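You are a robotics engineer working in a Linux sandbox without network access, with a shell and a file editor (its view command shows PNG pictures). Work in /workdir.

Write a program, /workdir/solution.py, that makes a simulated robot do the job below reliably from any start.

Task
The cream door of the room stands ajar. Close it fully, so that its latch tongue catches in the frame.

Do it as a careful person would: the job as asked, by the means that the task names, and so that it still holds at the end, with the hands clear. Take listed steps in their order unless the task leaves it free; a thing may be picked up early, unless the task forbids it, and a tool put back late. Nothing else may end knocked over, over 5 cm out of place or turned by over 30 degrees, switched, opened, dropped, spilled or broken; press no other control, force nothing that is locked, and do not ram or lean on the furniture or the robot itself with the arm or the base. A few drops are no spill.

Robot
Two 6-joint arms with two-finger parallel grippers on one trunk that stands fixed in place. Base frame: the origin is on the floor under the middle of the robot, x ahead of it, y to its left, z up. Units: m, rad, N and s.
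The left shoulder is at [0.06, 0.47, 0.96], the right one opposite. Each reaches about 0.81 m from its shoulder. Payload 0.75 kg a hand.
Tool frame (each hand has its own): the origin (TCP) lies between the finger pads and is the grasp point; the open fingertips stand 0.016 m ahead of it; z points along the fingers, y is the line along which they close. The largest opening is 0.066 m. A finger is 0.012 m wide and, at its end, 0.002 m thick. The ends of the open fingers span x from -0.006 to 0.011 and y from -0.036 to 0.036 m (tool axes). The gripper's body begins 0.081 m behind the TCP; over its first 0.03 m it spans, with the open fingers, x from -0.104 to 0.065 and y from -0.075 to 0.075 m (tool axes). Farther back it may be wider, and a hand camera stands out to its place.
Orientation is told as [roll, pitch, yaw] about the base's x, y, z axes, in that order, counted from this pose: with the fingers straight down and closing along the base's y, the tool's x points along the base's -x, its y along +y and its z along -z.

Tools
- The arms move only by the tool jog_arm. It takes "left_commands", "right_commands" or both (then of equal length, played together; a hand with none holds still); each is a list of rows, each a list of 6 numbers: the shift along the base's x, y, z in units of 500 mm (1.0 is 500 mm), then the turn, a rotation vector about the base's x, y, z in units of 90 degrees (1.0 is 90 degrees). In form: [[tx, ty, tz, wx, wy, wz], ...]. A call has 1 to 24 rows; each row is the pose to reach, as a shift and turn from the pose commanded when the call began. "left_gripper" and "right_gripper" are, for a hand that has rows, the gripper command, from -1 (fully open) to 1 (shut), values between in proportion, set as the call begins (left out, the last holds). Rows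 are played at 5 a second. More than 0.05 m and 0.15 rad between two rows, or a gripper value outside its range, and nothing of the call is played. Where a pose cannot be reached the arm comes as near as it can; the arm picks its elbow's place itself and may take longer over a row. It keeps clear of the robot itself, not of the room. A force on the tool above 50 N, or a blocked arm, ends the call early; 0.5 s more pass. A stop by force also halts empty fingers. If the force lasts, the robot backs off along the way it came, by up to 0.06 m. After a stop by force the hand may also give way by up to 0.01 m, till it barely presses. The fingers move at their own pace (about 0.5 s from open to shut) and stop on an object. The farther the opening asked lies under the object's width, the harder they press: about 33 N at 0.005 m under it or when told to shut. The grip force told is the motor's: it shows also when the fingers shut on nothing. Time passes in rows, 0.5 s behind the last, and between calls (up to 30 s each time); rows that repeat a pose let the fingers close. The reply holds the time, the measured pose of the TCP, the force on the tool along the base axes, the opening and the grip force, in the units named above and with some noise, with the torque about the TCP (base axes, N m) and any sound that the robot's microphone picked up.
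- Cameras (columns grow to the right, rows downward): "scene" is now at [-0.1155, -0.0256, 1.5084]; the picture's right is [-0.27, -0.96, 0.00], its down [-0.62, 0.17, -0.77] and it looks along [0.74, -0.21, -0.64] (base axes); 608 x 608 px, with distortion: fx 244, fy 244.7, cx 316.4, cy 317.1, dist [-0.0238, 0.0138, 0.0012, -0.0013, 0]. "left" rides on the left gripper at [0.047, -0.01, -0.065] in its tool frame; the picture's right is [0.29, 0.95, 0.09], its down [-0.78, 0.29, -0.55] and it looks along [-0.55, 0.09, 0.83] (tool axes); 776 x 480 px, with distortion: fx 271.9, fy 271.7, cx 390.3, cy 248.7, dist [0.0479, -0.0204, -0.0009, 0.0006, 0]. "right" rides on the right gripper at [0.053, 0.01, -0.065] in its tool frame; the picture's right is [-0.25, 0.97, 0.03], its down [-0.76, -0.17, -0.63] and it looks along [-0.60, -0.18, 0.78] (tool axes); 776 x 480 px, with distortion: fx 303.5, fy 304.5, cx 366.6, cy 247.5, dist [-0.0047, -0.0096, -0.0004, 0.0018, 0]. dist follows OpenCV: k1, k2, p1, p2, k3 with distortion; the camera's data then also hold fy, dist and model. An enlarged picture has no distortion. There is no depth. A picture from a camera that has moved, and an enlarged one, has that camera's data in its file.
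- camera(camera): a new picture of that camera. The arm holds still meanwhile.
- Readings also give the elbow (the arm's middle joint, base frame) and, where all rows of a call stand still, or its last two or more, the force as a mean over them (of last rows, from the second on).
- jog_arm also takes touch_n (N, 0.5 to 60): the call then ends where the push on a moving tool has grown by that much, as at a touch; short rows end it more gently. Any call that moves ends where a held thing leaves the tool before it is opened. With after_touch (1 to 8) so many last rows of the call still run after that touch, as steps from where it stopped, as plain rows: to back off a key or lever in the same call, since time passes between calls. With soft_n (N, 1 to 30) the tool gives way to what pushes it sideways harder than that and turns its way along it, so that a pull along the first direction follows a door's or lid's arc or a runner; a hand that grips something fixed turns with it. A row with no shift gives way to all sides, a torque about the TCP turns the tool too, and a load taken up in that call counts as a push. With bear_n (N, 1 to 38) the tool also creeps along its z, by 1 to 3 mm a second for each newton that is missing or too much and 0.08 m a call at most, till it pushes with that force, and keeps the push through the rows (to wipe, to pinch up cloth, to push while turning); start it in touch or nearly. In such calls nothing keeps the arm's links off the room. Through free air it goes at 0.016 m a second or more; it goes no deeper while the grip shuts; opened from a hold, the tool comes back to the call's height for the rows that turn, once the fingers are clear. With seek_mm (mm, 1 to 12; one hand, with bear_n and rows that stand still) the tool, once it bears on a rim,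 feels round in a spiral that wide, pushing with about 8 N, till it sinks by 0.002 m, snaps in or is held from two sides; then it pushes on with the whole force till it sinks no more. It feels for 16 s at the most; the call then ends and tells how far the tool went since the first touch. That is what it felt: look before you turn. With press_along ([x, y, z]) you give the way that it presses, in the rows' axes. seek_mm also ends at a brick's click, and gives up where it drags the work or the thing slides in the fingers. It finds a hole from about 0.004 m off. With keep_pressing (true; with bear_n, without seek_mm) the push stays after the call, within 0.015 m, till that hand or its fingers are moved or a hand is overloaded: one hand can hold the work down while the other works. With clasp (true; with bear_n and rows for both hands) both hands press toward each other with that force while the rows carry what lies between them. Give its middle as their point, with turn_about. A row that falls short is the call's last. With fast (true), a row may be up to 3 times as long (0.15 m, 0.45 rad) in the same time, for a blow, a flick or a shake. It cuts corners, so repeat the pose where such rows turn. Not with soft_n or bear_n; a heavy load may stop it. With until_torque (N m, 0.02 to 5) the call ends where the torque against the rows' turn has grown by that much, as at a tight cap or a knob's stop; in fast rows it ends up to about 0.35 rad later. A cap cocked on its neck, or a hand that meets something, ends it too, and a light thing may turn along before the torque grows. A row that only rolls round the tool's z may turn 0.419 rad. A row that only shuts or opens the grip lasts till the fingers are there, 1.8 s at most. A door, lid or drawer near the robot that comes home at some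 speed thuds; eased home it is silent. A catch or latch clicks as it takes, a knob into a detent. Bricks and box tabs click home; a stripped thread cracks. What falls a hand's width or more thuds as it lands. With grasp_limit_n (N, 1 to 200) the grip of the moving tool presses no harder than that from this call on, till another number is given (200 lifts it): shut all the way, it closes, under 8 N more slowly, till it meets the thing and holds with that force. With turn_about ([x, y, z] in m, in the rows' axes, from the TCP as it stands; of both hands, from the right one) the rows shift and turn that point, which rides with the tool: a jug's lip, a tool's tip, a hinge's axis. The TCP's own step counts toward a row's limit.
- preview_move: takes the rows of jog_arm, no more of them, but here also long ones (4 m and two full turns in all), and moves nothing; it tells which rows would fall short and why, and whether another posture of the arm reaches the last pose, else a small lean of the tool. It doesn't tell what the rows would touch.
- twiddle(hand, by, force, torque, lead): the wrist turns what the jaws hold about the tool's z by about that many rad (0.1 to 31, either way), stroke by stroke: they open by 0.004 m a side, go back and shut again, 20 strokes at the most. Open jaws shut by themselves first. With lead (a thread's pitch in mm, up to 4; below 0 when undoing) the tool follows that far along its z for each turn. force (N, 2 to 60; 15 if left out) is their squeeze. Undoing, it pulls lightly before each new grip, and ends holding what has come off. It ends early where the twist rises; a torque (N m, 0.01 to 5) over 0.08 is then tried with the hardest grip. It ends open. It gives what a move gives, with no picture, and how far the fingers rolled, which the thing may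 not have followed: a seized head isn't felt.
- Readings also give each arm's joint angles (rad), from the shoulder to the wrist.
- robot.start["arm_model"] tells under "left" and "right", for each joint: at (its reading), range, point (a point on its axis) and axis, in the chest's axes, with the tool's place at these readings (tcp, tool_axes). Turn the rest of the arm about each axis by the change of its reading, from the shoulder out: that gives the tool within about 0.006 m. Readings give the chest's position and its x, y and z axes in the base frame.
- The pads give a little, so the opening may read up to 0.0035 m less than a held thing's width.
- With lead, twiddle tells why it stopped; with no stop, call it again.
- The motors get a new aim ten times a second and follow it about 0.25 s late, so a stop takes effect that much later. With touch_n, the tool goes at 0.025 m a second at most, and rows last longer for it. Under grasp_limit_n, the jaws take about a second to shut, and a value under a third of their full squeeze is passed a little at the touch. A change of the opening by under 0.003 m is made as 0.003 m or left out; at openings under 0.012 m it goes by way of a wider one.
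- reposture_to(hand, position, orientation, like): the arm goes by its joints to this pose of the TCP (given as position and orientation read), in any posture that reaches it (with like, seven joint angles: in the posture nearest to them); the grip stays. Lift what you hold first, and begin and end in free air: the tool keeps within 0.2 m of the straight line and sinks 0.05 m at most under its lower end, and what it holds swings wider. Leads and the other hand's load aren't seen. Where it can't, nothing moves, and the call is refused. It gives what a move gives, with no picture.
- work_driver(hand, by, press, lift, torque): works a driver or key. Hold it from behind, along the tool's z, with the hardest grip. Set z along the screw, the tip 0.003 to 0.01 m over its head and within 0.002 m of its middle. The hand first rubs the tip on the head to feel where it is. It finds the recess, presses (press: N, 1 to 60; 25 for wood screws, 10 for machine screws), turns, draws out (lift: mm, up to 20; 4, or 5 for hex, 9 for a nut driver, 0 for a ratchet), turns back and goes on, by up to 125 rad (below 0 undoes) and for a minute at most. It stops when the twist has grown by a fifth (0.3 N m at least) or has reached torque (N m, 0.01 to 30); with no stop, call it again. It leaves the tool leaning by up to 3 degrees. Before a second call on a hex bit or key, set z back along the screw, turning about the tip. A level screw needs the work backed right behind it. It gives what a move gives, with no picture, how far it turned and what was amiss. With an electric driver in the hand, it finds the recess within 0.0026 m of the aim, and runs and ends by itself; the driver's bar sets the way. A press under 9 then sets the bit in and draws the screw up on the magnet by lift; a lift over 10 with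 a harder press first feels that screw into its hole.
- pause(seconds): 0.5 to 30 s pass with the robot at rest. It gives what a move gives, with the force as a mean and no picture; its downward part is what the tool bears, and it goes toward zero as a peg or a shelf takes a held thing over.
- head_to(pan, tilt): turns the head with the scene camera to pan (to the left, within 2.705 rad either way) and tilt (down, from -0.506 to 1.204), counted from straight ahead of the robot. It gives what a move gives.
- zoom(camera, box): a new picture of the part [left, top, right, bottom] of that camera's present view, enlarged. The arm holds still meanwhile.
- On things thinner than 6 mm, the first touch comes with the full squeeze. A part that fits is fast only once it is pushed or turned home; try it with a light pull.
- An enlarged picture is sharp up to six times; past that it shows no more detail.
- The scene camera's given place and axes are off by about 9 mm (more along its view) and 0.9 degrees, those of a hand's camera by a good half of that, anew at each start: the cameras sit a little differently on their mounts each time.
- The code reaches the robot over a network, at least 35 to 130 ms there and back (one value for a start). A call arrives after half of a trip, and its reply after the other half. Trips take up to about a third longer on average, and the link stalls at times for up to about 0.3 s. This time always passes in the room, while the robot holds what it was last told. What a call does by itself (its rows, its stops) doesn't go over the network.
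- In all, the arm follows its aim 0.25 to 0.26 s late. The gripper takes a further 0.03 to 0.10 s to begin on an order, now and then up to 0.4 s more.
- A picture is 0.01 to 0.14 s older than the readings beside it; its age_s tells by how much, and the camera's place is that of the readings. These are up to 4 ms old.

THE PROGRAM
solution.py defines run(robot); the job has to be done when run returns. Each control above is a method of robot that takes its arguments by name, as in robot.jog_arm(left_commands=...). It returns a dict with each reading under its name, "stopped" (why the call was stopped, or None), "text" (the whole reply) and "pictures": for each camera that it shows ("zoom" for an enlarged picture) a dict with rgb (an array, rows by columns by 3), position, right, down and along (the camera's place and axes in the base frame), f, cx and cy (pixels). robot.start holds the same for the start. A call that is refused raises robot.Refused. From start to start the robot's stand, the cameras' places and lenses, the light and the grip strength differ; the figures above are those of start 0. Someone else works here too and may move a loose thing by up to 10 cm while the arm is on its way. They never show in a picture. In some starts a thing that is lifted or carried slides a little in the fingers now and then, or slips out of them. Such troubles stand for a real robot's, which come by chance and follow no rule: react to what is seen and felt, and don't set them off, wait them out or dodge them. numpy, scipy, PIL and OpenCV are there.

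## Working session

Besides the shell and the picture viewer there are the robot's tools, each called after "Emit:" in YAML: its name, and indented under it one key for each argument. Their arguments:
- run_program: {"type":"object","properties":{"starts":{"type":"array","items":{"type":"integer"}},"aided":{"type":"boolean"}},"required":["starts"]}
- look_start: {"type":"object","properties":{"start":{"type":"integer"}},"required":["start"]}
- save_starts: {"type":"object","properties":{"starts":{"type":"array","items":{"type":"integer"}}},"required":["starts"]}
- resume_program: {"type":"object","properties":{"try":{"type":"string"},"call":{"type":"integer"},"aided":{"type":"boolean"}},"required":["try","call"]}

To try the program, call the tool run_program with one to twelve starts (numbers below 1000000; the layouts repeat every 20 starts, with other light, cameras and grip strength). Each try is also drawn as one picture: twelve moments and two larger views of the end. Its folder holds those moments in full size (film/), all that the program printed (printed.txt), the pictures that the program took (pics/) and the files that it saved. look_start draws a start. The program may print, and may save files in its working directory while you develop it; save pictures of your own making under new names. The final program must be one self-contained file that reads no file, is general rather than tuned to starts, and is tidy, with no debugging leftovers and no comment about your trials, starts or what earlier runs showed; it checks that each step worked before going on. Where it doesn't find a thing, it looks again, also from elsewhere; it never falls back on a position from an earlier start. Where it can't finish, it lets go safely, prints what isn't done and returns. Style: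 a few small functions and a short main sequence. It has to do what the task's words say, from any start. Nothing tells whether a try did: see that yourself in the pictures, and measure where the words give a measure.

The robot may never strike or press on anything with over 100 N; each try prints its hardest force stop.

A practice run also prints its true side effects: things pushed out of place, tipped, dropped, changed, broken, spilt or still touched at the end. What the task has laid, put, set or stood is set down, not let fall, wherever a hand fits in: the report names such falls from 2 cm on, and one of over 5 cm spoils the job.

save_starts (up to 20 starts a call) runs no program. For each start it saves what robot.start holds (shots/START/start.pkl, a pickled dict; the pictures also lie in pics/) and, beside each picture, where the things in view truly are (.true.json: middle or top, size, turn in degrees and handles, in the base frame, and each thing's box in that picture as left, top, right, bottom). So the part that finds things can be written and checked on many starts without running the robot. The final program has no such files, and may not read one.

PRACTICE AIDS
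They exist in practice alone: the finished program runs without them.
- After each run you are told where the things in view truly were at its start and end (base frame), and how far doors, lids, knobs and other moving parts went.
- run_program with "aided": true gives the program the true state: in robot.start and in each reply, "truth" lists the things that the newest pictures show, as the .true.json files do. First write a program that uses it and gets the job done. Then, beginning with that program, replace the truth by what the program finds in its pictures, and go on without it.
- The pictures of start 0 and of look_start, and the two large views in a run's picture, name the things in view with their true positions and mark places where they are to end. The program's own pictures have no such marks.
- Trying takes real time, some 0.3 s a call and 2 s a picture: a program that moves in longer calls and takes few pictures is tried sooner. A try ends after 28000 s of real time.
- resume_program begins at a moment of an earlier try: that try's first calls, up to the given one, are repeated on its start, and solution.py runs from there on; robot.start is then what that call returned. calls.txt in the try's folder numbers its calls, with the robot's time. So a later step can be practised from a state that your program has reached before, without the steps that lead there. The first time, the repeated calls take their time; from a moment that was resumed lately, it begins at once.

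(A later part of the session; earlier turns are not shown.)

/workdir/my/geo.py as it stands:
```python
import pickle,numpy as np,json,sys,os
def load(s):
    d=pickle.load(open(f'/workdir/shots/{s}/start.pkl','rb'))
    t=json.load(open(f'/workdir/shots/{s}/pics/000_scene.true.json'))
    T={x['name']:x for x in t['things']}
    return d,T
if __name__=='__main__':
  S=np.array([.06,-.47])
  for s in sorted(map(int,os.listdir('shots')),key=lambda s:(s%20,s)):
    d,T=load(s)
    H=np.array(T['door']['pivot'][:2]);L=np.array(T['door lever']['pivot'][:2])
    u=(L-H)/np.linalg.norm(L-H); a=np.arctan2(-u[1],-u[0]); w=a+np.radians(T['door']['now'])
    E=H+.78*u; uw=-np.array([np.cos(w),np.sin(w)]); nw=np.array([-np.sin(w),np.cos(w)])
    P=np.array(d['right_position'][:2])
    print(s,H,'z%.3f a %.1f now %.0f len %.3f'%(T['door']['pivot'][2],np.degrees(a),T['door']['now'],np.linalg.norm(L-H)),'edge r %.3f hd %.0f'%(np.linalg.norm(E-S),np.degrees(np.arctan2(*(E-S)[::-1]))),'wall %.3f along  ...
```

View /workdir/my/a.png

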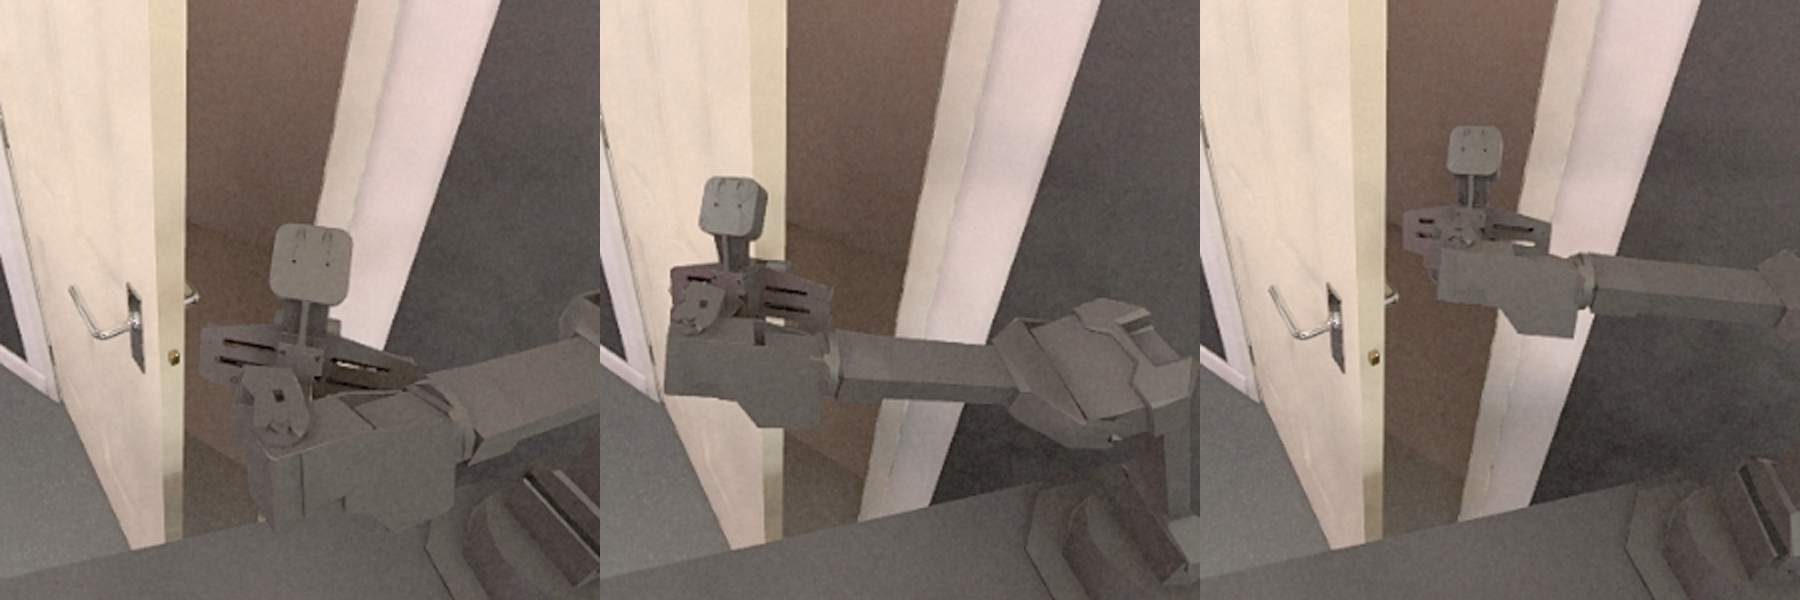

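```bash
cd /workdir; cat > my/kin.py <<'E'
import numpy as np
from geo import load
S={'left':np.array([.06,.47,.96]),'right':np.array([.06,-.47,.96])}
L1,L2,L3=.3059,.3,.2
def unit(a): return np.array([np.cos(a),np.sin(a)])
def ik(side,p,z):
    W=p-L3*z; d=W-S[side]; phi=np.arctan2(d[1],d[0]); r=np.hypot(*d[:2]); D=np.linalg.norm(d)
    Dc=min(D,L1+L2-1e-4)
    el=np.arctan2(d[2],r)+np.arccos((L1**2+Dc**2-L2**2)/(2*L1*Dc))
    E=S[side]+L1*np.array([*(np.cos(el)*unit(phi)),np.sin(el)])
    f=(W-E)/np.linalg.norm(W-E)
    return dict(W=W,E=E,D=D,bend=np.arccos(np.clip(f@z,-1,1)),phi=phi,r=r,el=el)
def door(s):
    d,T=load(s)
    H=np.array(T['door']['pivot'][:2]);L=np.array(T['door lever']['pivot'][:2])
    a=np.arctan2(*(H-L)[::-1]);return H,a,a+np.radians(25)
if __name__=='__main__':
  for s in range(20):
    H,a,w=door(s)
    o='%2d L'%s
    for deg in [20,17,14,11]:
        g=w-np.radians(deg); tip=np.array([*(H-.70*unit(g)+.02*unit(g+np.pi/2)),1.13])
        hd=np.arctan2(*(tip-S['left'])[1::-1]); dip=.3
        z=np.array([*(np.cos(dip)*unit(hd)),-np.sin(dip)])
        k=ik('left',tip-.016*z,z); o+=' %d:%.3f/%.2f'%(deg,k['D'],k['bend'])
    o+='  R'
    for deg in [20,17,14,11]:
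        g=w-np.radians(deg); tip=np.array([*(H-.70*unit(g)+.06*unit(g+np.pi/2)),1.15])
        hd=g-np.radians(55); dip=0
        z=np.array([*(np.cos(dip)*unit(hd)),-np.sin(dip)])
        k=ik('right',tip-.016*z,z); o+=' %d:%.3f/%.2f'%(deg,k['D'],k['bend'])
    print(o)
E
python3 my/kin.py
```

```text
 0 L 20:0.512/0.20 17:0.544/0.28 14:0.577/0.41 11:0.611/0.67  R 20:0.590/1.82 17:0.552/1.73 14:0.516/1.63 11:0.484/1.52
 1 L 20:0.523/0.23 17:0.556/0.32 14:0.589/0.47 11:0.623/0.67  R 20:0.569/1.86 17:0.531/1.77 14:0.495/1.67 11:0.462/1.56
 2 L 20:0.505/0.19 17:0.537/0.26 14:0.570/0.38 11:0.604/0.62  R 20:0.560/1.90 17:0.521/1.81 14:0.484/1.72 11:0.450/1.61
 3 L 20:0.500/0.18 17:0.532/0.25 14:0.565/0.35 11:0.598/0.54  R 20:0.645/1.68 17:0.611/1.59 14:0.578/1.48 11:0.550/1.37
 4 L 20:0.525/0.23 17:0.558/0.33 14:0.591/0.48 11:0.625/0.67  R 20:0.562/1.88 17:0.524/1.79 14:0.488/1.69 11:0.454/1.58
 5 L 20:0.473/0.13 17:0.504/0.19 14:0.537/0.26 11:0.570/0.37  R 20:0.632/1.77 17:0.595/1.69 14:0.560/1.59 11:0.528/1.48
 6 L 20:0.475/0.14 17:0.507/0.19 14:0.540/0.27 11:0.573/0.39  R 20:0.629/1.77 17:0.592/1.69 14:0.557/1.59 11:0.525/1.48
 7 L 20:0.467/0.13 17:0.499/0.18 14:0.531/0.25 11:0.565/0.35  R 20:0.646/1.74 17:0.610/1.65 14:0.576/1.55 11:0.545/1.44
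 8 L 20:0.479/0.14 17:0.511/0.20 14:0.544/0.28 11:0.577/0.40  R 20:0.616/1.74 17:0.580/1.65 14:0.546/1.55 11:0.516/1.44
 9 L 20:0.545/0.29 17:0.578/0.41 14:0.611/0.67 11:0.645/0.65  R 20:0.568/1.87 17:0.529/1.78 14:0.493/1.68 11:0.460/1.57
10 L 20:0.503/0.19 17:0.535/0.26 14:0.567/0.36 11:0.600/0.56  R 20:0.674/1.70 17:0.639/1.61 14:0.606/1.51 11:0.576/1.40
11 L 20:0.541/0.27 17:0.574/0.39 14:0.608/0.68 11:0.642/0.66  R 20:0.539/1.83 17:0.501/1.73 14:0.467/1.63 11:0.435/1.51
12 L 20:0.596/0.52 17:0.630/0.66 14:0.664/0.64 11:0.699/0.63  R 20:0.434/2.04 17:0.395/1.96 14:0.358/1.87 11:0.324/1.76
13 L 20:0.478/0.14 17:0.510/0.20 14:0.543/0.28 11:0.577/0.40  R 20:0.589/1.81 17:0.552/1.72 14:0.517/1.62 11:0.485/1.51
14 L 20:0.502/0.18 17:0.534/0.26 14:0.568/0.36 11:0.601/0.57  R 20:0.601/1.77 17:0.564/1.68 14:0.530/1.58 11:0.498/1.47
15 L 20:0.526/0.24 17:0.559/0.33 14:0.592/0.49 11:0.625/0.67  R 20:0.612/1.77 17:0.575/1.69 14:0.540/1.58 11:0.509/1.47
16 L 20:0.486/0.16 17:0.519/0.22 14:0.552/0.31 11:0.585/0.45  R 20:0.605/1.71 17:0.570/1.62 14:0.537/1.51 11:0.508/1.40
17 L 20:0.542/0.28 17:0.574/0.39 14:0.608/0.68 11:0.642/0.66  R 20:0.550/1.91 17:0.511/1.82 14:0.474/1.73 11:0.440/1.62
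18 L 20:0.506/0.19 17:0.539/0.27 14:0.572/0.38 11:0.606/0.67  R 20:0.601/1.66 17:0.566/1.56 14:0.535/1.45 11:0.508/1.34
19 L 20:0.539/0.27 17:0.571/0.38 14:0.605/0.64 11:0.639/0.66  R 20:0.559/1.91 17:0.520/1.82 14:0.483/1.73 11:0.449/1.62
```

```bash
cd /workdir; cat > solution.py <<'E'
import numpy as np
from scipy.spatial.transform import Rotation as Rot

DOWN = Rot.from_matrix(np.diag([-1.0, 1.0, -1.0]))
SH = np.array([0.06, -0.47]); SL = np.array([0.06, 0.47])

def unit(a): return np.array([np.cos(a), np.sin(a)])
def heading(v): return np.arctan2(v[1], v[0])

class Hand:
    def __init__(self, robot, side):
        self.robot, self.side = robot, side
        self.sync(robot.start)
    def sync(self, rep):
        self.pos = np.array(rep[self.side + "_position"])
        self.rot = Rot.from_euler("xyz", rep[self.side + "_orientation"]) * DOWN
    def move(self, poses, step=0.03, **kw):
        rows = []
        p0, r0 = self.pos, self.rot
        for p, r in poses:
            p = np.array(p, float)
            w = (r * r0.inv()).as_rotvec()
            n = max(1, int(np.ceil(max(np.linalg.norm(p - p0) / step, np.linalg.norm(w) / 0.12))))
            rows += [(p0 + (p - p0) * k / n, Rot.from_rotvec(w * k / n) * r0) for k in range(1, n + 1)]
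            p0, r0 = p, r
        for i in range(0, len(rows), 24):
            part = rows[i:i + 24]
            cmd = [[*((p - self.pos) / 0.5), *((r * self.rot.inv()).as_rotvec() / (np.pi / 2))] for p, r in part]
            rep = self.robot.jog_arm(**{self.side + "_commands": np.array(cmd).tolist()}, **kw)
            self.pos, self.rot = part[-1]
            s = self.side
            print('>>', s, 'cmd', self.pos.round(3), 'at', rep[s + '_position'], 'F', rep[s + '_contact_force'], 'q', rep[s + '_joint angles'], 't', rep['t'], {k: v for k, v in rep.items() if k not in self.robot.start and 'allow' not in k and 'mean' not in k})
            if rep['stopped'] or 'out of reach' in rep['text']:
                self.sync(rep)
                break
        return rep

def pointing(heading, dip):
    return Rot.from_euler("yz", [-(np.pi / 2 - dip), heading]) * DOWN

def state(robot):
    r = robot.camera(camera='scene')
    print('   truth', [(x['name'], x['now']) for x in things(r) if 'now' in x])

def things(r):
    t = r['truth']
    return t['things'] if isinstance(t, dict) else t

def run(robot):
    T = {x['name']: x for x in things(robot.start)}
    H = np.array(T['door']['pivot'][:2]); L = np.array(T['door lever']['pivot'][:2])
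    a = np.arctan2(*(H - L)[::-1]); w = a + np.radians(T['door']['now'])
    left, right = Hand(robot, 'left'), Hand(robot, 'right')
    rep = left.move([([0.25, 0.2, 1.15], DOWN), ([0.3, 0.47, 1.15], DOWN)] if left.pos[1] < 0.3 else [([0.3, 0.47, 1.15], DOWN)], step=0.045, left_gripper=1)
    E = H - 0.78 * unit(a)
    d = right.pos[:2] - SH
    r = min(np.linalg.norm(d), np.linalg.norm(E - SH) - 0.15, 0.22)
    h0 = np.arctan2(d[1], d[0])
    right.move([([*(SH + r * unit(h0)), 1.12], DOWN)], right_gripper=1)
    right.move([([*(SH + r * unit(h)), 1.12], DOWN) for h in np.linspace(h0, 1.7, 6)[1:]])
    for pan, tilt in [(-0.2, -0.3), (-1.5, 0.7), (0.5, 0.6), (-0.2, 0.6)]:
        rep = robot.head_to(pan=pan, tilt=tilt); state(robot)
    def on_door(ang, off, z=1.15):
        return np.array([*(H - 0.70 * unit(ang) + off * unit(ang + np.pi / 2)), z])
    def lp(p): return p, pointing(heading(p[:2] - SL), 0.35)
    left.move([lp(on_door(a, 0.15, 1.13))])
    for deg in [25, 22, 18, 15]:
        left.move([lp(on_door(w - np.radians(deg), 0.035, 1.13))], step=0.01); print(deg); state(robot)
    left.move([lp(on_door(a, 0.15, 1.13)), ([0.3, 0.4, 1.15], DOWN)])
    state(robot)
    R = pointing(w - np.radians(62), 0.0)
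    right.move([([0.2, -0.1, 1.15], pointing(0, 0.8)), (on_door(w - np.radians(15), 0.09), R)])
    state(robot)
    for deg in [15, 10, 5, 3, 2, 1.5, 1, 0.5, 0, -0.5, -1, -1.5, -2]:
        ang = w - np.radians(deg)
        rep = right.move([(on_door(ang, 0.035), R)] * 3, step=0.01)
        print(deg); state(robot)
        if rep['stopped'] or np.linalg.norm(rep['right_contact_force']) > 38: break
    right.move([(on_door(w, 0.12), R), ([0.2, -0.1, 1.15], pointing(0, 0.8)), ([0.05, -0.25, 1.12], DOWN)])
    state(robot)
E
```

```text
(no output)
```

Emit:
run_program:
  starts: [0]
  aided: true

```text
start 0: the program ran to its end; ended at 61 s after 52 calls; force stops 0; side effects: none; picture: runs/004_start0/film.png
truly, at the start (base frame, m): door middle [0.705, 0.033, 1.0], turned to 25.0 degrees (shut 0.0, open 100.0); door lever middle [0.431, -0.058, 1.022], turned to -0.0 degrees (shut 0.0, open 40.0)
truly, at the end (base frame, m): door middle [0.794, -0.1, 1.0], turned to 1.5 degrees (shut 0.0, open 100.0)
truly, parts that move: door turns from 0 (shut) to 100 (open) degrees: 25 at the start, 1.4 to 25 on the way, 1.5 at the end; door lever turns from 0 (shut) to 40 (open) degrees: -0 at the start, -0 to -0 on the way, -0 at the end
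9 -0.18   1.15 ] at [0.4701, -0.1736, 1.1365] F [8.4, 16.1, -1.4] q [1.018, 0.26, 0.0, 1.641, -1.651, 1.335, 1.869] t 39.6 {}
10
   truth [('door', 12.8), ('door lever', -0.0)]
>> right cmd [ 0.502 -0.231  1.15 ] at [0.5047, -0.2252, 1.137] F [10.2, 15.8, -1.0] q [0.876, 0.192, 0.0, 1.737, -1.707, 1.204, 1.915] t 42.1 {}
5
   truth [('door', 7.6), ('door lever', -0.0)]
>> right cmd [ 0.517 -0.251  1.15 ] at [0.5204, -0.2451, 1.1374] F [10.7, 14.3, -0.5] q [0.813, 0.178, 0.0, 1.752, -1.731, 1.145, 1.927] t 43.8 {}
3
   truth [('door', 5.4), ('door lever', -0.0)]
>> right cmd [ 0.525 -0.26   1.15 ] at [0.5281, -0.2546, 1.1379] F [10.6, 13.8, -0.5] q [0.782, 0.173, 0.0, 1.758, -1.745, 1.115, 1.934] t 45.2 {}
2
   truth [('door', 4.5), ('door lever', -0.0)]
>> right cmd [ 0.529 -0.265  1.15 ] at [0.5319, -0.2583, 1.1378] F [10.8, 13.3, -0.3] q [0.768, 0.171, 0.0, 1.761, -1.754, 1.101, 1.939] t 46.5 {}
1.5
   truth [('door', 4.1), ('door lever', -0.0)]
>> right cmd [ 0.533 -0.27   1.15 ] at [0.5358, -0.2639, 1.1376] F [11.8, 12.8, 0.5] q [0.75, 0.169, 0.0, 1.763, -1.759, 1.087, 1.944] t 47.8 {}
1
   truth [('door', 3.5), ('door lever', -0.0)]
>> right cmd [ 0.536 -0.274  1.15 ] at [0.5398, -0.2686, 1.1376] F [10.5, 12.8, -0.7] q [0.735, 0.169, 0.0, 1.763, -1.765, 1.072, 1.946] t 49.0 {}
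0.5
   truth [('door', 3.0), ('door lever', -0.0)]
>> right cmd [ 0.54  -0.279  1.15 ] at [0.5445, -0.274, 1.1377] F [11.4, 12.5, -0.8] q [0.716, 0.168, 0.0, 1.765, -1.773, 1.054, 1.951] t 50.3 {}
0
   truth [('door', 2.4), ('door lever', -0.0)]
>> right cmd [ 0.544 -0.284  1.15 ] at [0.5485, -0.2792, 1.1378] F [10.6, 10.8, -1.0] q [0.7, 0.168, 0.0, 1.765, -1.782, 1.04, 1.958] t 51.5 {}
-0.5
   truth [('door', 1.9), ('door lever', -0.0)]
>> right cmd [ 0.549 -0.288  1.15 ] at [0.5518, -0.2825, 1.1377] F [9.9, 11.8, -0.7] q [0.686, 0.168, 0.0, 1.765, -1.789, 1.026, 1.96] t 52.9 {}
-1
   truth [('door', 1.5), ('door lever', -0.0)]
>> right cmd [ 0.553 -0.293  1.15 ] at [0.5535, -0.2816, 1.1379] F [2.0, 12.1, -0.8] q [0.682, 0.166, 0.0, 1.765, -1.794, 1.011, 1.963] t 54.1 {}
-1.5
   truth [('door', 1.5), ('door lever', -0.0)]
>> right cmd [ 0.557 -0.297  1.15 ] at [0.5548, -0.2816, 1.138] F [-2.6, 15.5, -0.5] q [0.677, 0.164, 0.0, 1.765, -1.799, 0.997, 1.967] t 55.4 {}
-2
   truth [('door', 1.4), ('door lever', -0.0)]
>> right cmd [ 0.05 -0.25  1.12] at [0.0505, -0.245, 1.1234] F [1.5, 11.3, 6.5] q [1.632, -0.417, 0.0, 1.77, -0.021, 1.791, 1.625] t 60.6 {}
   truth [('door', 1.5)]
```

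View /workdir/runs/004_start0/film.png

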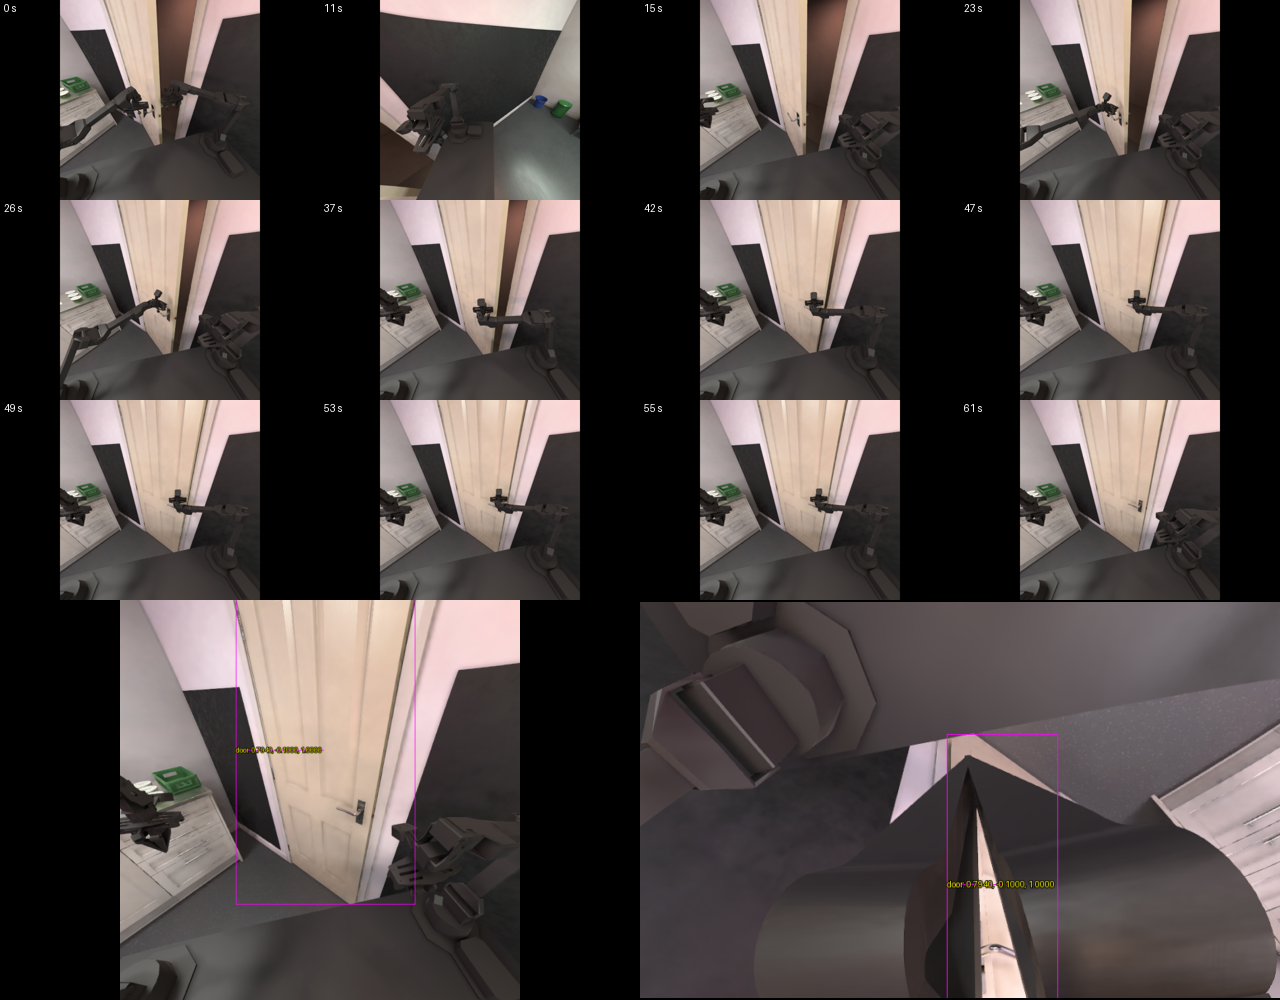

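```bash
cd /workdir/runs/004_start0; head -32 printed.txt | cut -c1-260; tail -6 calls.txt; ls pics/*.png | head -8;  python3 -c "
import cv2,numpy as np,glob
f=sorted(glob.glob('pics/*scene.png'))
a=[cv2.imread(n) for n in f[1:5]+[f[9],f[-1]]]
cv2.imwrite('/workdir/my/a.png',np.vstack([np.hstack(a[:3]),np.hstack(a[3:])]))"
```

```text
>> left cmd [0.3  0.47 1.15] at [0.302, 0.4704, 1.1537] F [4.1, -0.5, 2.4] q [-0.017, -0.339, 0.0, 1.602, 0.021, 1.881, -0.014] t 2.8 {}
>> right cmd [ 0.203 -0.302  1.12 ] at [0.2041, -0.3001, 1.1208] F [7.2, 8.7, 8.4] q [0.869, -0.431, 0.0, 1.791, -0.002, 1.778, 0.866] t 4.6 {}
>> right cmd [ 0.032 -0.252  1.12 ] at [0.0319, -0.2514, 1.1215] F [1.0, 2.0, -2.2] q [1.714, -0.435, 0.0, 1.791, -0.016, 1.787, 1.707] t 7.2 {}
   truth [('door', 25.0), ('door lever', -0.0)]
   truth [('door', 25.0), ('door lever', -0.0)]
   truth [('door', 25.0), ('door lever', -0.0)]
   truth [('door', 25.0), ('door lever', -0.0)]
>> left cmd [0.359 0.097 1.13 ] at [0.3593, 0.1017, 1.1349] F [-3.3, 4.6, 2.7] q [0.869, -0.216, 0.0, 1.993, 0.29, 0.159, -0.302] t 18.4 {}
>> left cmd [ 0.396 -0.012  1.13 ] at [0.3961, -0.0084, 1.1304] F [-8.1, 11.6, -5.4] q [0.949, 0.143, 0.0, 1.587, 0.136, 0.204, -0.138] t 21.4 {}
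25
   truth [('door', 25.0), ('door lever', -0.0)]
>> left cmd [ 0.407 -0.047  1.13 ] at [0.4074, -0.0436, 1.1302] F [-8.5, 13.4, -4.9] q [0.967, 0.262, 0.0, 1.422, 0.12, 0.25, -0.124] t 22.9 {}
22
   truth [('door', 23.5), ('door lever', -0.0)]
>> left cmd [ 0.424 -0.093  1.13 ] at [0.4251, -0.09, 1.1291] F [-11.3, 16.9, -6.4] q [0.984, 0.438, 0.0, 1.157, 0.084, 0.333, -0.082] t 24.6 {}
18
   truth [('door', 19.5), ('door lever', -0.0)]
>> left cmd [ 0.44  -0.126  1.13 ] at [0.441, -0.1239, 1.1277] F [-12.9, 21.7, -7.3] q [0.991, 0.606, 0.0, 0.88, 0.072, 0.447, -0.068] t 26.1 {}
15
   truth [('door', 16.3), ('door lever', -0.0)]
>> left cmd [0.3  0.4  1.15] at [0.2977, 0.3999, 1.1564] F [-10.0, 1.2, -9.6] q [0.271, -0.326, 0.0, 1.583, 0.023, 1.874, 0.271] t 31.0 {}
   truth [('door', 16.3)]
>> right cmd [ 0.413 -0.078  1.15 ] at [0.4095, -0.0797, 1.1472] F [-6.8, -17.4, -2.6] q [1.23, 0.445, 0.0, 1.318, -1.576, 1.536, 1.74] t 34.9 {}
   truth [('door', 16.3), ('door lever', -0.0)]
>> right cmd [ 0.44  -0.126  1.15 ] at [0.4412, -0.1198, 1.1336] F [7.7, 19.4, -0.5] q [1.136, 0.372, 0.0, 1.484, -1.607, 1.447, 1.812] t 37.1 {}
15
   truth [('door', 16.3), ('door lever', -0.0)]
>> right cmd [ 0.469 -0.18   1.15 ] at [0.4701, -0.1736, 1.1365] F [8.4, 16.1, -1.4] q [1.018, 0.26, 0.0, 1.641, -1.651, 1.335, 1.869] t 39.6 {}
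10
   truth [('door', 12.8), ('door lever', -0.0)]
>> right cmd [ 0.502 -0.231  1.15 ] at [0.5047, -0.2252, 1.137] F [10.2, 15.8, -1.0] q [0.876, 0.192, 0.0, 1.737, -1.707, 1.204, 1.915] t 42.1 {}
5
47 54.1 s jog_arm
48 54.2 s camera
49 55.4 s jog_arm
50 55.5 s camera
51 60.6 s jog_arm
52 60.7 s camera
pics/000_left.png
pics/000_right.png
pics/000_scene.png
pics/006_scene.png
pics/008_scene.png
pics/010_scene.png
pics/012_scene.png
pics/016_scene.png
```

View /workdir/my/a.png

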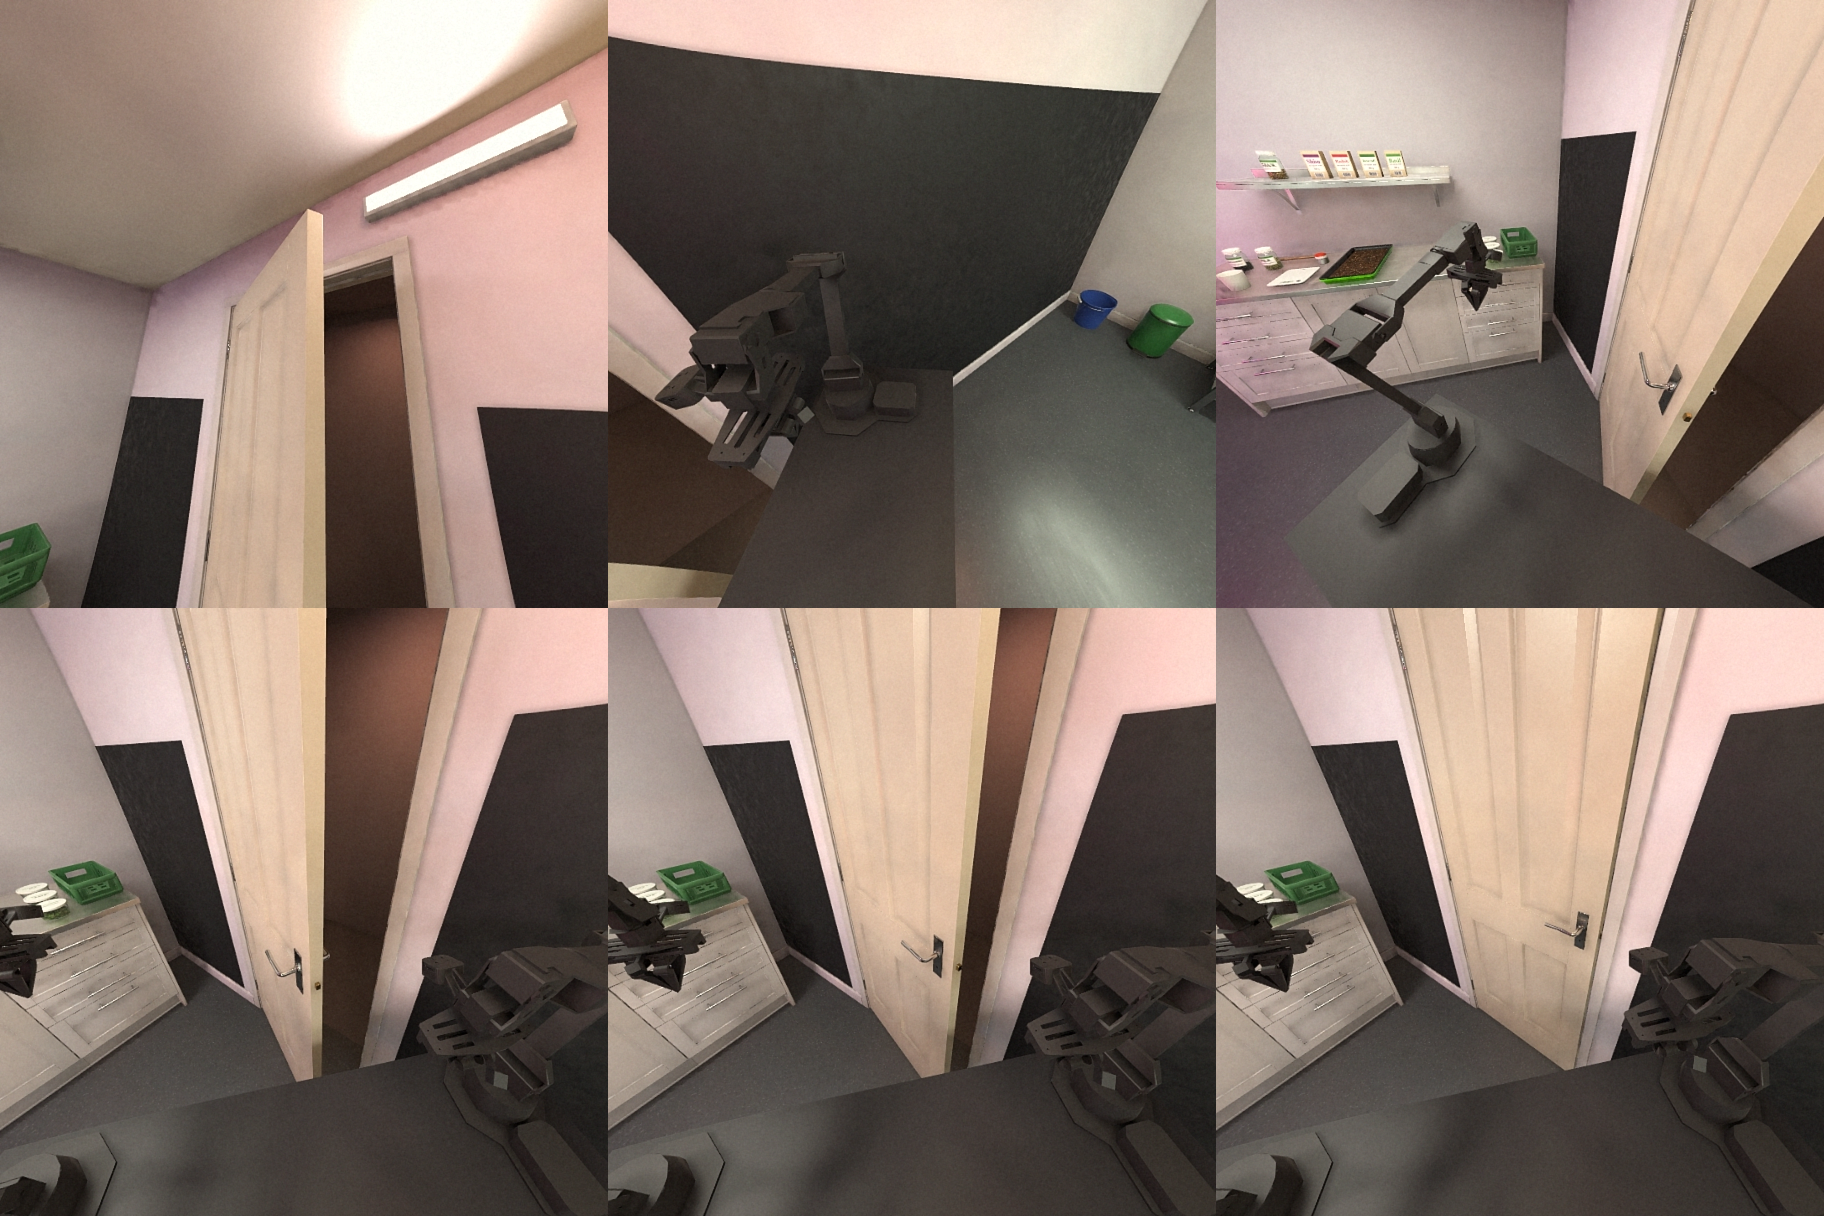

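```bash
cd /workdir; cp solution.py my/exp1.py; python3 - <<'E'
s=open('solution.py').read()
s=s[:s.index('def run(')]+'''
def run(robot):
    right = Hand(robot, 'right')
    n = [*unit(np.radians(43.8 - 90)), 0.0]
    for f in [12, 18, 24, 30, 36]:
        rep = right.move([(right.pos, right.rot)] * 8, bear_n=f, press_along=n)
        print(f); state(robot)
        if rep['stopped']: break
    right.sync(rep)
    right.move([(right.pos - 0.1 * np.array(n), right.rot), ([0.2, -0.1, 1.15], pointing(0, 0.8)), ([0.05, -0.25, 1.12], DOWN)])
    state(robot)
    robot.zoom(camera='scene', box=[300, 250, 450, 400])
'''
open('solution.py','w').write(s)
E
```

```text
(no output)
```

Emit:
resume_program:
  try: "004_start0"
  call: 50
  aided: true

```text
start 0: the program ran to its end; ended at 72 s after 13 calls; force stops 1, the hardest at 50 N; side effects: none; picture: runs/005_start0/film.png
truly, at the start (base frame, m): door middle [0.705, 0.033, 1.0], turned to 25.0 degrees (shut 0.0, open 100.0); door lever middle [0.431, -0.058, 1.022], turned to -0.0 degrees (shut 0.0, open 40.0)
truly, at the end (base frame, m): door middle [0.801, -0.107, 1.0], turned to -0.0 degrees (shut 0.0, open 100.0)
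truly, parts that move: door turns from 0 (shut) to 100 (open) degrees: 25 at the start, -0 to 25 on the way, -0 at the end; door lever turns from 0 (shut) to 40 (open) degrees: -0 at the start, -0 to -0 on the way, -0 at the end
>> right cmd [ 0.555 -0.282  1.138] at [0.5563, -0.2825, 1.1385] F [-9.0, 12.1, -2.1] q [0.672, 0.164, 0.0, 1.765, -1.801, 0.988, 1.967] t 57.7 {}
12
   truth [('door', 1.3), ('door lever', -0.0)]
>> right cmd [ 0.555 -0.282  1.138] at [0.5609, -0.2855, 1.1384] F [-22.4, 8.4, -4.9] q [0.654, 0.164, 0.0, 1.765, -1.815, 0.962, 1.972] t 59.9 {}
18
   truth [('door', 0.9), ('door lever', -0.0)]
>> right cmd [ 0.555 -0.282  1.138] at [0.5683, -0.2929, 1.139] F [-38.0, 5.2, -7.8] q [0.625, 0.162, 0.0, 1.765, -1.833, 0.923, 1.984] t 62.2 {'heard': 'click, thud'}
24
   truth [('door', -0.0), ('door lever', -0.0)]
>> right cmd [ 0.555 -0.282  1.138] at [0.5706, -0.2914, 1.1394] F [-43.1, 7.4, -8.4] q [0.621, 0.162, 0.0, 1.759, -1.836, 0.904, 1.986] t 64.4 {}
30
   truth [('door', -0.0), ('door lever', -0.0)]
>> right cmd [ 0.555 -0.282  1.138] at [0.5727, -0.2878, 1.142] F [1.0, 1.7, -0.8] q [0.618, 0.162, 0.0, 1.752, -1.845, 0.881, 1.991] t 66.4 {'stops so far': '1, the hardest at 50 N', 'stopped in row 7 (right hand)': 'the force on the tool passed its limit at 50 N (the readings are from after the stop); the commanded pose is now the measured one'}
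36
   truth [('door', -0.0), ('door lever', -0.0)]
>> right cmd [ 0.05 -0.25  1.12] at [0.0493, -0.2463, 1.1282] F [1.3, 11.9, 7.3] q [1.639, -0.407, 0.0, 1.747, -0.023, 1.822, 1.648] t 71.7 {'stops so far': '1, the hardest at 50 N'}
   truth [('door', -0.0)]
```

```bash
cd /workdir; cat > my/vis.py <<'E'
from collections import namedtuple
import cv2
import numpy as np
from scipy.spatial.transform import Rotation
LEAF_WIDTH, LEAF_THICKNESS, FLOOR_GAP = 0.783, 0.042, 0.008
Edge = namedtuple("Edge", "normal rays")
def unit(a): return np.array([np.cos(a), np.sin(a)])
def heading(v): return np.arctan2(v[1], v[0])

def edge_rays(picture, sign):
    grey = cv2.GaussianBlur(picture["rgb"].mean(axis=2), (0, 0), 1.2)
    slope = sign * np.gradient(grey, axis=1)
    before, here, after = slope[:, :-2], slope[:, 1:-1], slope[:, 2:]
    peak = (here > before) & (here >= after) & (here > 2 + 0.06 * grey[:, 1:-1])
    rows, cols = np.nonzero(peak)
    cols = cols + 1 + 0.5 * (before - after)[peak] / (before - 2 * here + after)[peak]
    lens = np.array([[picture["f"], 0, picture["cx"]], [0, picture["fy"], picture["cy"]], [0, 0, 1]])
    flat = cv2.undistortPoints(np.column_stack([cols, rows])[:, None], lens, np.array(picture["dist"]))[:, 0]
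    rays = flat @ [picture["right"], picture["down"]] + picture["along"]
    return rays / np.linalg.norm(rays, axis=1, keepdims=True)

def straight_edges(picture, sign):
    rays, edges = edge_rays(picture, sign), []
    rng, slack = np.random.default_rng(0), 0.8 / picture["f"]
    while len(rays) > 40 and len(edges) < 12:
        normals = np.cross(*rays[rng.integers(len(rays), size=(2, 2000))])
        size = np.linalg.norm(normals, axis=1)
        normals = normals[size > 0.05] / size[size > 0.05, None]
        normal = normals[np.argmax((abs(rays @ normals.T) < slack).sum(axis=0))]
        for _ in range(3):
            on = rays[abs(rays @ normal) < slack]
            normal = np.linalg.eigh(on.T @ on)[1][:, 0]
        if len(on) < 35: break
        edges.append(Edge(normal, on))
        rays = rays[abs(rays @ normal) > 2 * slack]
    return edges

def find(picture, dbg=None):
    dark, light = straight_edges(picture, -1), straight_edges(picture, 1)
    if dbg is not None: dbg.update(dark=dark, light=light)
    def upright(e): return abs(e.normal[2]) < 0.06 and len(e.rays) > 120
    def tall(e): return upright(e) and (e.rays[:, 2] > 0).sum() > 15 and (e.rays[:, 2] < -0.5).sum() > 15
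    free = [e for e in dark if tall(e)]
    jamb = [e for e in light if tall(e)]
    if not free or not jamb: return 'no gap'
    N = np.array([e.normal * len(e.rays) ** 1.5 for e in dark + light if upright(e)])
    up = np.linalg.eigh(N.T @ N)[1][:, 0]; up *= np.sign(up[2])
    if dbg is not None: dbg.update(up=up, res=[(len(e.rays), round(float(np.degrees(e.normal @ up)),2)) for e in dark + light if upright(e)], nf=(len(free), len(jamb)))
    level = Rotation.from_rotvec(np.cross(up, [0, 0, 1]))
    eye = picture["position"]
    sight = unit(heading(level.apply(free[0].rays).sum(axis=0)))
    best = None
    for e in light:
        rays = level.apply(e.rays); rays = rays[rays[:, 2] < -0.5]
        n = level.apply(e.normal); n = n * np.sign(n[1])
        angle = heading(n) - np.pi / 2
        out = unit(angle + np.pi / 2)
        drop = eye[2] - FLOOR_GAP
        off = -drop * n[2] / np.hypot(*n[:2])
        if off < 0.07 or sight @ out > -0.15: continue
        corner = sight * (off + LEAF_THICKNESS) / -(sight @ out) + LEAF_THICKNESS * out
        along = (rays[:, :2] * drop / -rays[:, 2:] - corner) @ unit(angle)
        cover = np.count_nonzero(np.histogram(along, 26, (0, LEAF_WIDTH))[0]) / 26
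        if dbg is not None: dbg.setdefault('c', []).append((round(cover,2), round(float(np.degrees(angle))), round(float(np.linalg.norm(corner)),2)))
        if best is None or cover > best[0]: best = cover, eye[:2] + corner, angle, along
    return best if best else 'no foot'
E
cat > my/t1.py <<'E'
import sys,time; from vis import *; from kin import door; from geo import load
for s in range(40):
    d,T=load(s); H,a,w=door(s); dbg={}; t=time.time(); r=find(d['pictures']['scene'],dbg); t=time.time()-t
    if isinstance(r,str): print(s,r,d['head pan, tilt']); continue
    E=H-.783*unit(a); e=r[1]-E
    print(s,'L' if d['left_position'][1]<.3 else ' ','al %.3f lat %.3f ang %.1f'%(e@unit(a),e@unit(a+1.57),np.degrees(r[2]-a)),np.degrees(dbg['up'][:2]).round(1),dbg['nf'],dbg['res'],sorted(dbg['c'])[::-1][:2],'%.1f'%t)
E
python3 my/t1.py
```

```text
0 L al 0.003 lat -0.015 ang -0.6 [-0.2  0.4] (3, 3) [(436, 0.04), (342, -0.06), (297, 0.08), (213, -0.03), (361, 0.1), (222, -0.0), (206, -0.11)] [(np.float64(0.62), 18, 0.46)] 0.1
1 no gap [-0.033, 0.846]
2   al -0.001 lat -0.007 ang -0.7 [-0.   0.2] (2, 3) [(424, -0.09), (311, 0.1), (192, -0.04), (187, -0.11), (347, 0.13), (252, 0.02), (152, -0.14)] [(np.float64(0.58), 18, 0.4), (np.float64(0.23), 43, 0.74)] 0.1
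3 L al 0.014 lat -0.012 ang -0.3 [ 0.4 -1.1] (1, 2) [(492, 0.03), (398, -0.05), (283, 0.07), (226, -0.04), (418, 0.08), (256, 0.01), (193, -0.02)] [(np.float64(0.77), 23, 0.52), (np.float64(0.15), 48, 0.87)] 0.1
4 no gap [-0.326, 0.89]
5 L al 0.005 lat -0.007 ang -0.5 [0.2 0.6] (3, 3) [(462, 0.03), (376, -0.05), (291, 0.06), (191, -0.03), (384, 0.08), (246, -0.07), (200, 0.04)] [(np.float64(0.65), 22, 0.45), (np.float64(0.27), 46, 0.81)] 0.1
6 L al -0.003 lat 0.012 ang 0.3 [0.5 0.4] (3, 2) [(530, 0.02), (369, -0.05), (347, 0.1), (182, -0.02), (441, 0.06), (225, -0.07), (202, -0.28)] [(np.float64(0.69), 23, 0.43)] 0.1
7 no gap [-0.15, 0.878]
8 L al 0.006 lat 0.000 ang -0.4 [ 0.6 -0.3] (3, 2) [(450, 0.04), (363, -0.05), (294, 0.04), (234, 0.03), (219, -0.02), (358, 0.09), (201, 0.02), (199, -0.03)] [(np.float64(0.65), 24, 0.46), (np.float64(0.31), 50, 0.84)] 0.1
9   al 0.015 lat -0.005 ang 0.1 [-0.3 -0.7] (3, 3) [(395, 0.03), (354, -0.03), (309, 0.09), (258, -0.06), (121, -0.04), (314, 0.08), (313, -0.02), (147, -0.04)] [(np.float64(0.65), 14, 0.47), (np.float64(0.31), 39, 0.84)] 0.1
10 L al 0.011 lat -0.000 ang 0.3 [0.6 0. ] (2, 2) [(444, 0.03), (343, -0.03), (283, 0.12), (188, -0.02), (362, 0.06), (224, -0.09), (198, -0.05)] [(np.float64(0.73), 21, 0.53)] 0.1
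11   al 0.008 lat -0.012 ang -0.1 [-0.4 -0.2] (3, 3) [(487, -0.08), (347, 0.08), (322, -0.13), (189, -0.03), (420, 0.16), (239, 0.0), (193, -0.09)] [(np.float64(0.65), 19, 0.44), (np.float64(0.19), 43, 0.77)] 0.1
12   al -0.000 lat 0.002 ang -1.1 [0.1 0.5] (2, 1) [(367, -0.04), (298, -0.03), (235, 0.03), (274, 0.16), (262, 0.0), (197, -0.13), (141, -0.03)] [(np.float64(0.46), 13, 0.38), (np.float64(0.0), -21, 12.76)] 0.1
13 L al 0.026 lat 0.007 ang 0.8 [ 0.2 -0.8] (3, 3) [(452, 0.03), (405, -0.03), (272, 0.05), (352, 0.08), (299, -0.02), (238, 0.0)] [(np.float64(0.62), 24, 0.44), (np.float64(0.23), 48, 0.79)] 0.1
14 L al 0.004 lat 0.006 ang -0.5 [ 0.8 -0.3] (2, 2) [(465, 0.03), (373, -0.03), (286, 0.05), (260, -0.02), (386, 0.07), (241, 0.0), (203, 0.01)] [(np.float64(0.69), 21, 0.46), (np.float64(0.27), 46, 0.82)] 0.1
15 L al 0.017 lat -0.003 ang 0.1 [0.  0.2] (3, 3) [(504, 0.03), (348, -0.05), (324, 0.05), (197, -0.03), (422, 0.06), (263, -0.06), (189, 0.13)] [(np.float64(0.69), 18, 0.5)] 0.1
16 L al -0.014 lat 0.014 ang -0.3 [-0.1  0.9] (2, 2) [(513, 0.07), (358, 0.07), (233, -0.14), (192, 0.03), (437, 0.11), (203, -0.06), (179, 0.09), (178, -0.1)] [(np.float64(0.73), 26, 0.43), (np.float64(0.23), 51, 0.77)] 0.1
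17   al 0.004 lat -0.001 ang -0.4 [-0.8  0.5] (3, 3) [(520, 0.05), (403, 0.04), (344, -0.07), (255, -0.04), (134, -0.06), (390, 0.12), (331, -0.01), (256, 0.05)] [(np.float64(0.65), 14, 0.43), (np.float64(0.31), 38, 0.78)] 0.1
18 L al 0.011 lat 0.010 ang -0.2 [-0.1  0.3] (3, 3) [(398, 0.06), (366, -0.02), (250, 0.25), (187, 0.11), (162, -0.12), (324, 0.07), (273, -0.06), (170, -0.1)] [(np.float64(0.69), 26, 0.49)] 0.1
19   al 0.001 lat 0.006 ang -0.3 [-0.1  0.3] (2, 2) [(433, -0.05), (300, 0.08), (281, -0.08), (181, -0.05), (172, -0.11), (370, 0.1), (236, 0.03), (182, -0.14)] [(np.float64(0.65), 13, 0.43), (np.float64(0.27), 38, 0.78)] 0.1
20 no gap [0.054, 0.894]
21 L al 0.016 lat -0.010 ang -0.5 [-0.   0.6] (3, 3) [(466, 0.05), (374, -0.06), (303, 0.06), (220, -0.02), (183, -0.05), (391, 0.11), (223, -0.0), (187, -0.04)] [(np.float64(0.65), 17, 0.45), (np.float64(0.23), 41, 0.8)] 0.1
22 no gap [-0.307, 0.803]
23 L al 0.014 lat -0.013 ang -1.3 [0.5 0.3] (2, 3) [(421, 0.04), (383, -0.02), (245, 0.09), (200, -0.07), (339, 0.07), (215, 0.07), (126, -0.12)] [(np.float64(0.69), 22, 0.52)] 0.1
24   al 0.004 lat -0.002 ang -0.7 [ 0.1 -0.1] (3, 3) [(446, 0.05), (321, 0.08), (278, -0.08), (265, -0.05), (128, -0.04), (362, 0.1), (337, 0.0), (144, 0.01)] [(np.float64(0.65), 16, 0.43), (np.float64(0.27), 40, 0.79)] 0.1
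25 L al 0.006 lat -0.003 ang -0.2 [ 0.2 -0.1] (1, 2) [(499, 0.05), (297, 0.08), (283, -0.09), (183, 0.02), (445, 0.07), (210, -0.05), (199, 0.02)] [(np.float64(0.65), 22, 0.45)] 0.1
26 L al 0.012 lat 0.008 ang 0.2 [0.2 0.3] (2, 2) [(491, 0.04), (309, 0.08), (267, -0.1), (175, 0.01), (427, 0.07), (301, -0.04), (185, 0.0)] [(np.float64(0.69), 23, 0.45), (np.float64(0.0), 27, 4.22)] 0.1
27 L al -0.005 lat -0.000 ang -0.5 [-1.1  0.2] (3, 2) [(512, 0.03), (379, -0.05), (326, 0.07), (186, -0.01), (436, 0.07), (291, -0.04), (167, 0.01)] [(np.float64(0.73), 24, 0.45), (np.float64(0.31), 49, 0.83)] 0.1
28 no gap [0.112, 0.956]
29   al 0.000 lat 0.007 ang 0.5 [-0.2 -0.1] (2, 3) [(421, 0.05), (269, 0.11), (260, -0.07), (231, -0.06), (331, 0.09), (290, 0.02), (149, -0.09)] [(np.float64(0.69), 14, 0.45), (np.float64(0.27), 39, 0.81)] 0.1
30 no gap [-0.162, 0.812]
31 no gap [-0.272, 0.805]
32   al 0.004 lat 0.010 ang 0.4 [-0.3  1.1] (2, 1) [(391, -0.04), (325, 0.04), (313, -0.03), (311, 0.11), (262, -0.03), (242, -0.03), (134, -0.15)] [(np.float64(0.46), 15, 0.38), (np.float64(0.0), -15, 8.97)] 0.1
33 L al 0.005 lat -0.001 ang 0.2 [ 0.3 -0.9] (2, 2) [(440, -0.01), (240, -0.03), (229, -0.09), (196, 0.06), (169, 0.06), (344, -0.07), (246, 0.05), (213, 0.11)] [(np.float64(0.65), 24, 0.42), (np.float64(0.23), 49, 0.77)] 0.1
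34 no gap [0.028, 0.81]
35 L al 0.014 lat 0.001 ang -0.0 [-0.2  0.4] (2, 2) [(489, 0.03), (331, -0.06), (322, 0.07), (169, -0.03), (422, 0.06), (231, -0.14), (160, 0.06), (153, 0.03)] [(np.float64(0.69), 18, 0.49), (np.float64(0.27), 43, 0.86)] 0.1
36 L al 0.013 lat -0.013 ang 1.0 [0.1 0.6] (1, 1) [(384, 0.09), (259, -0.12), (258, -0.05), (220, 0.21), (299, 0.14), (250, 0.14), (124, 0.02)] [(np.float64(0.62), 27, 0.48), (np.float64(0.19), 50, 0.79)] 0.1
37 no gap [-0.178, 0.939]
38 L al 0.006 lat -0.007 ang 0.3 [-0.3 -0.3] (1, 3) [(422, 0.09), (240, -0.04), (232, 0.11), (227, -0.12), (347, 0.15), (256, 0.09), (174, -0.02)] [(np.float64(0.69), 27, 0.49), (np.float64(0.23), 51, 0.83)] 0.1
39   al -0.002 lat -0.003 ang -0.2 [-0.5 -0.4] (3, 3) [(515, 0.06), (399, 0.05), (247, -0.02), (222, -0.1), (132, 0.0), (390, 0.1), (324, -0.02), (277, 0.05)] [(np.float64(0.69), 13, 0.43), (np.float64(0.31), 38, 0.78)] 0.1
```

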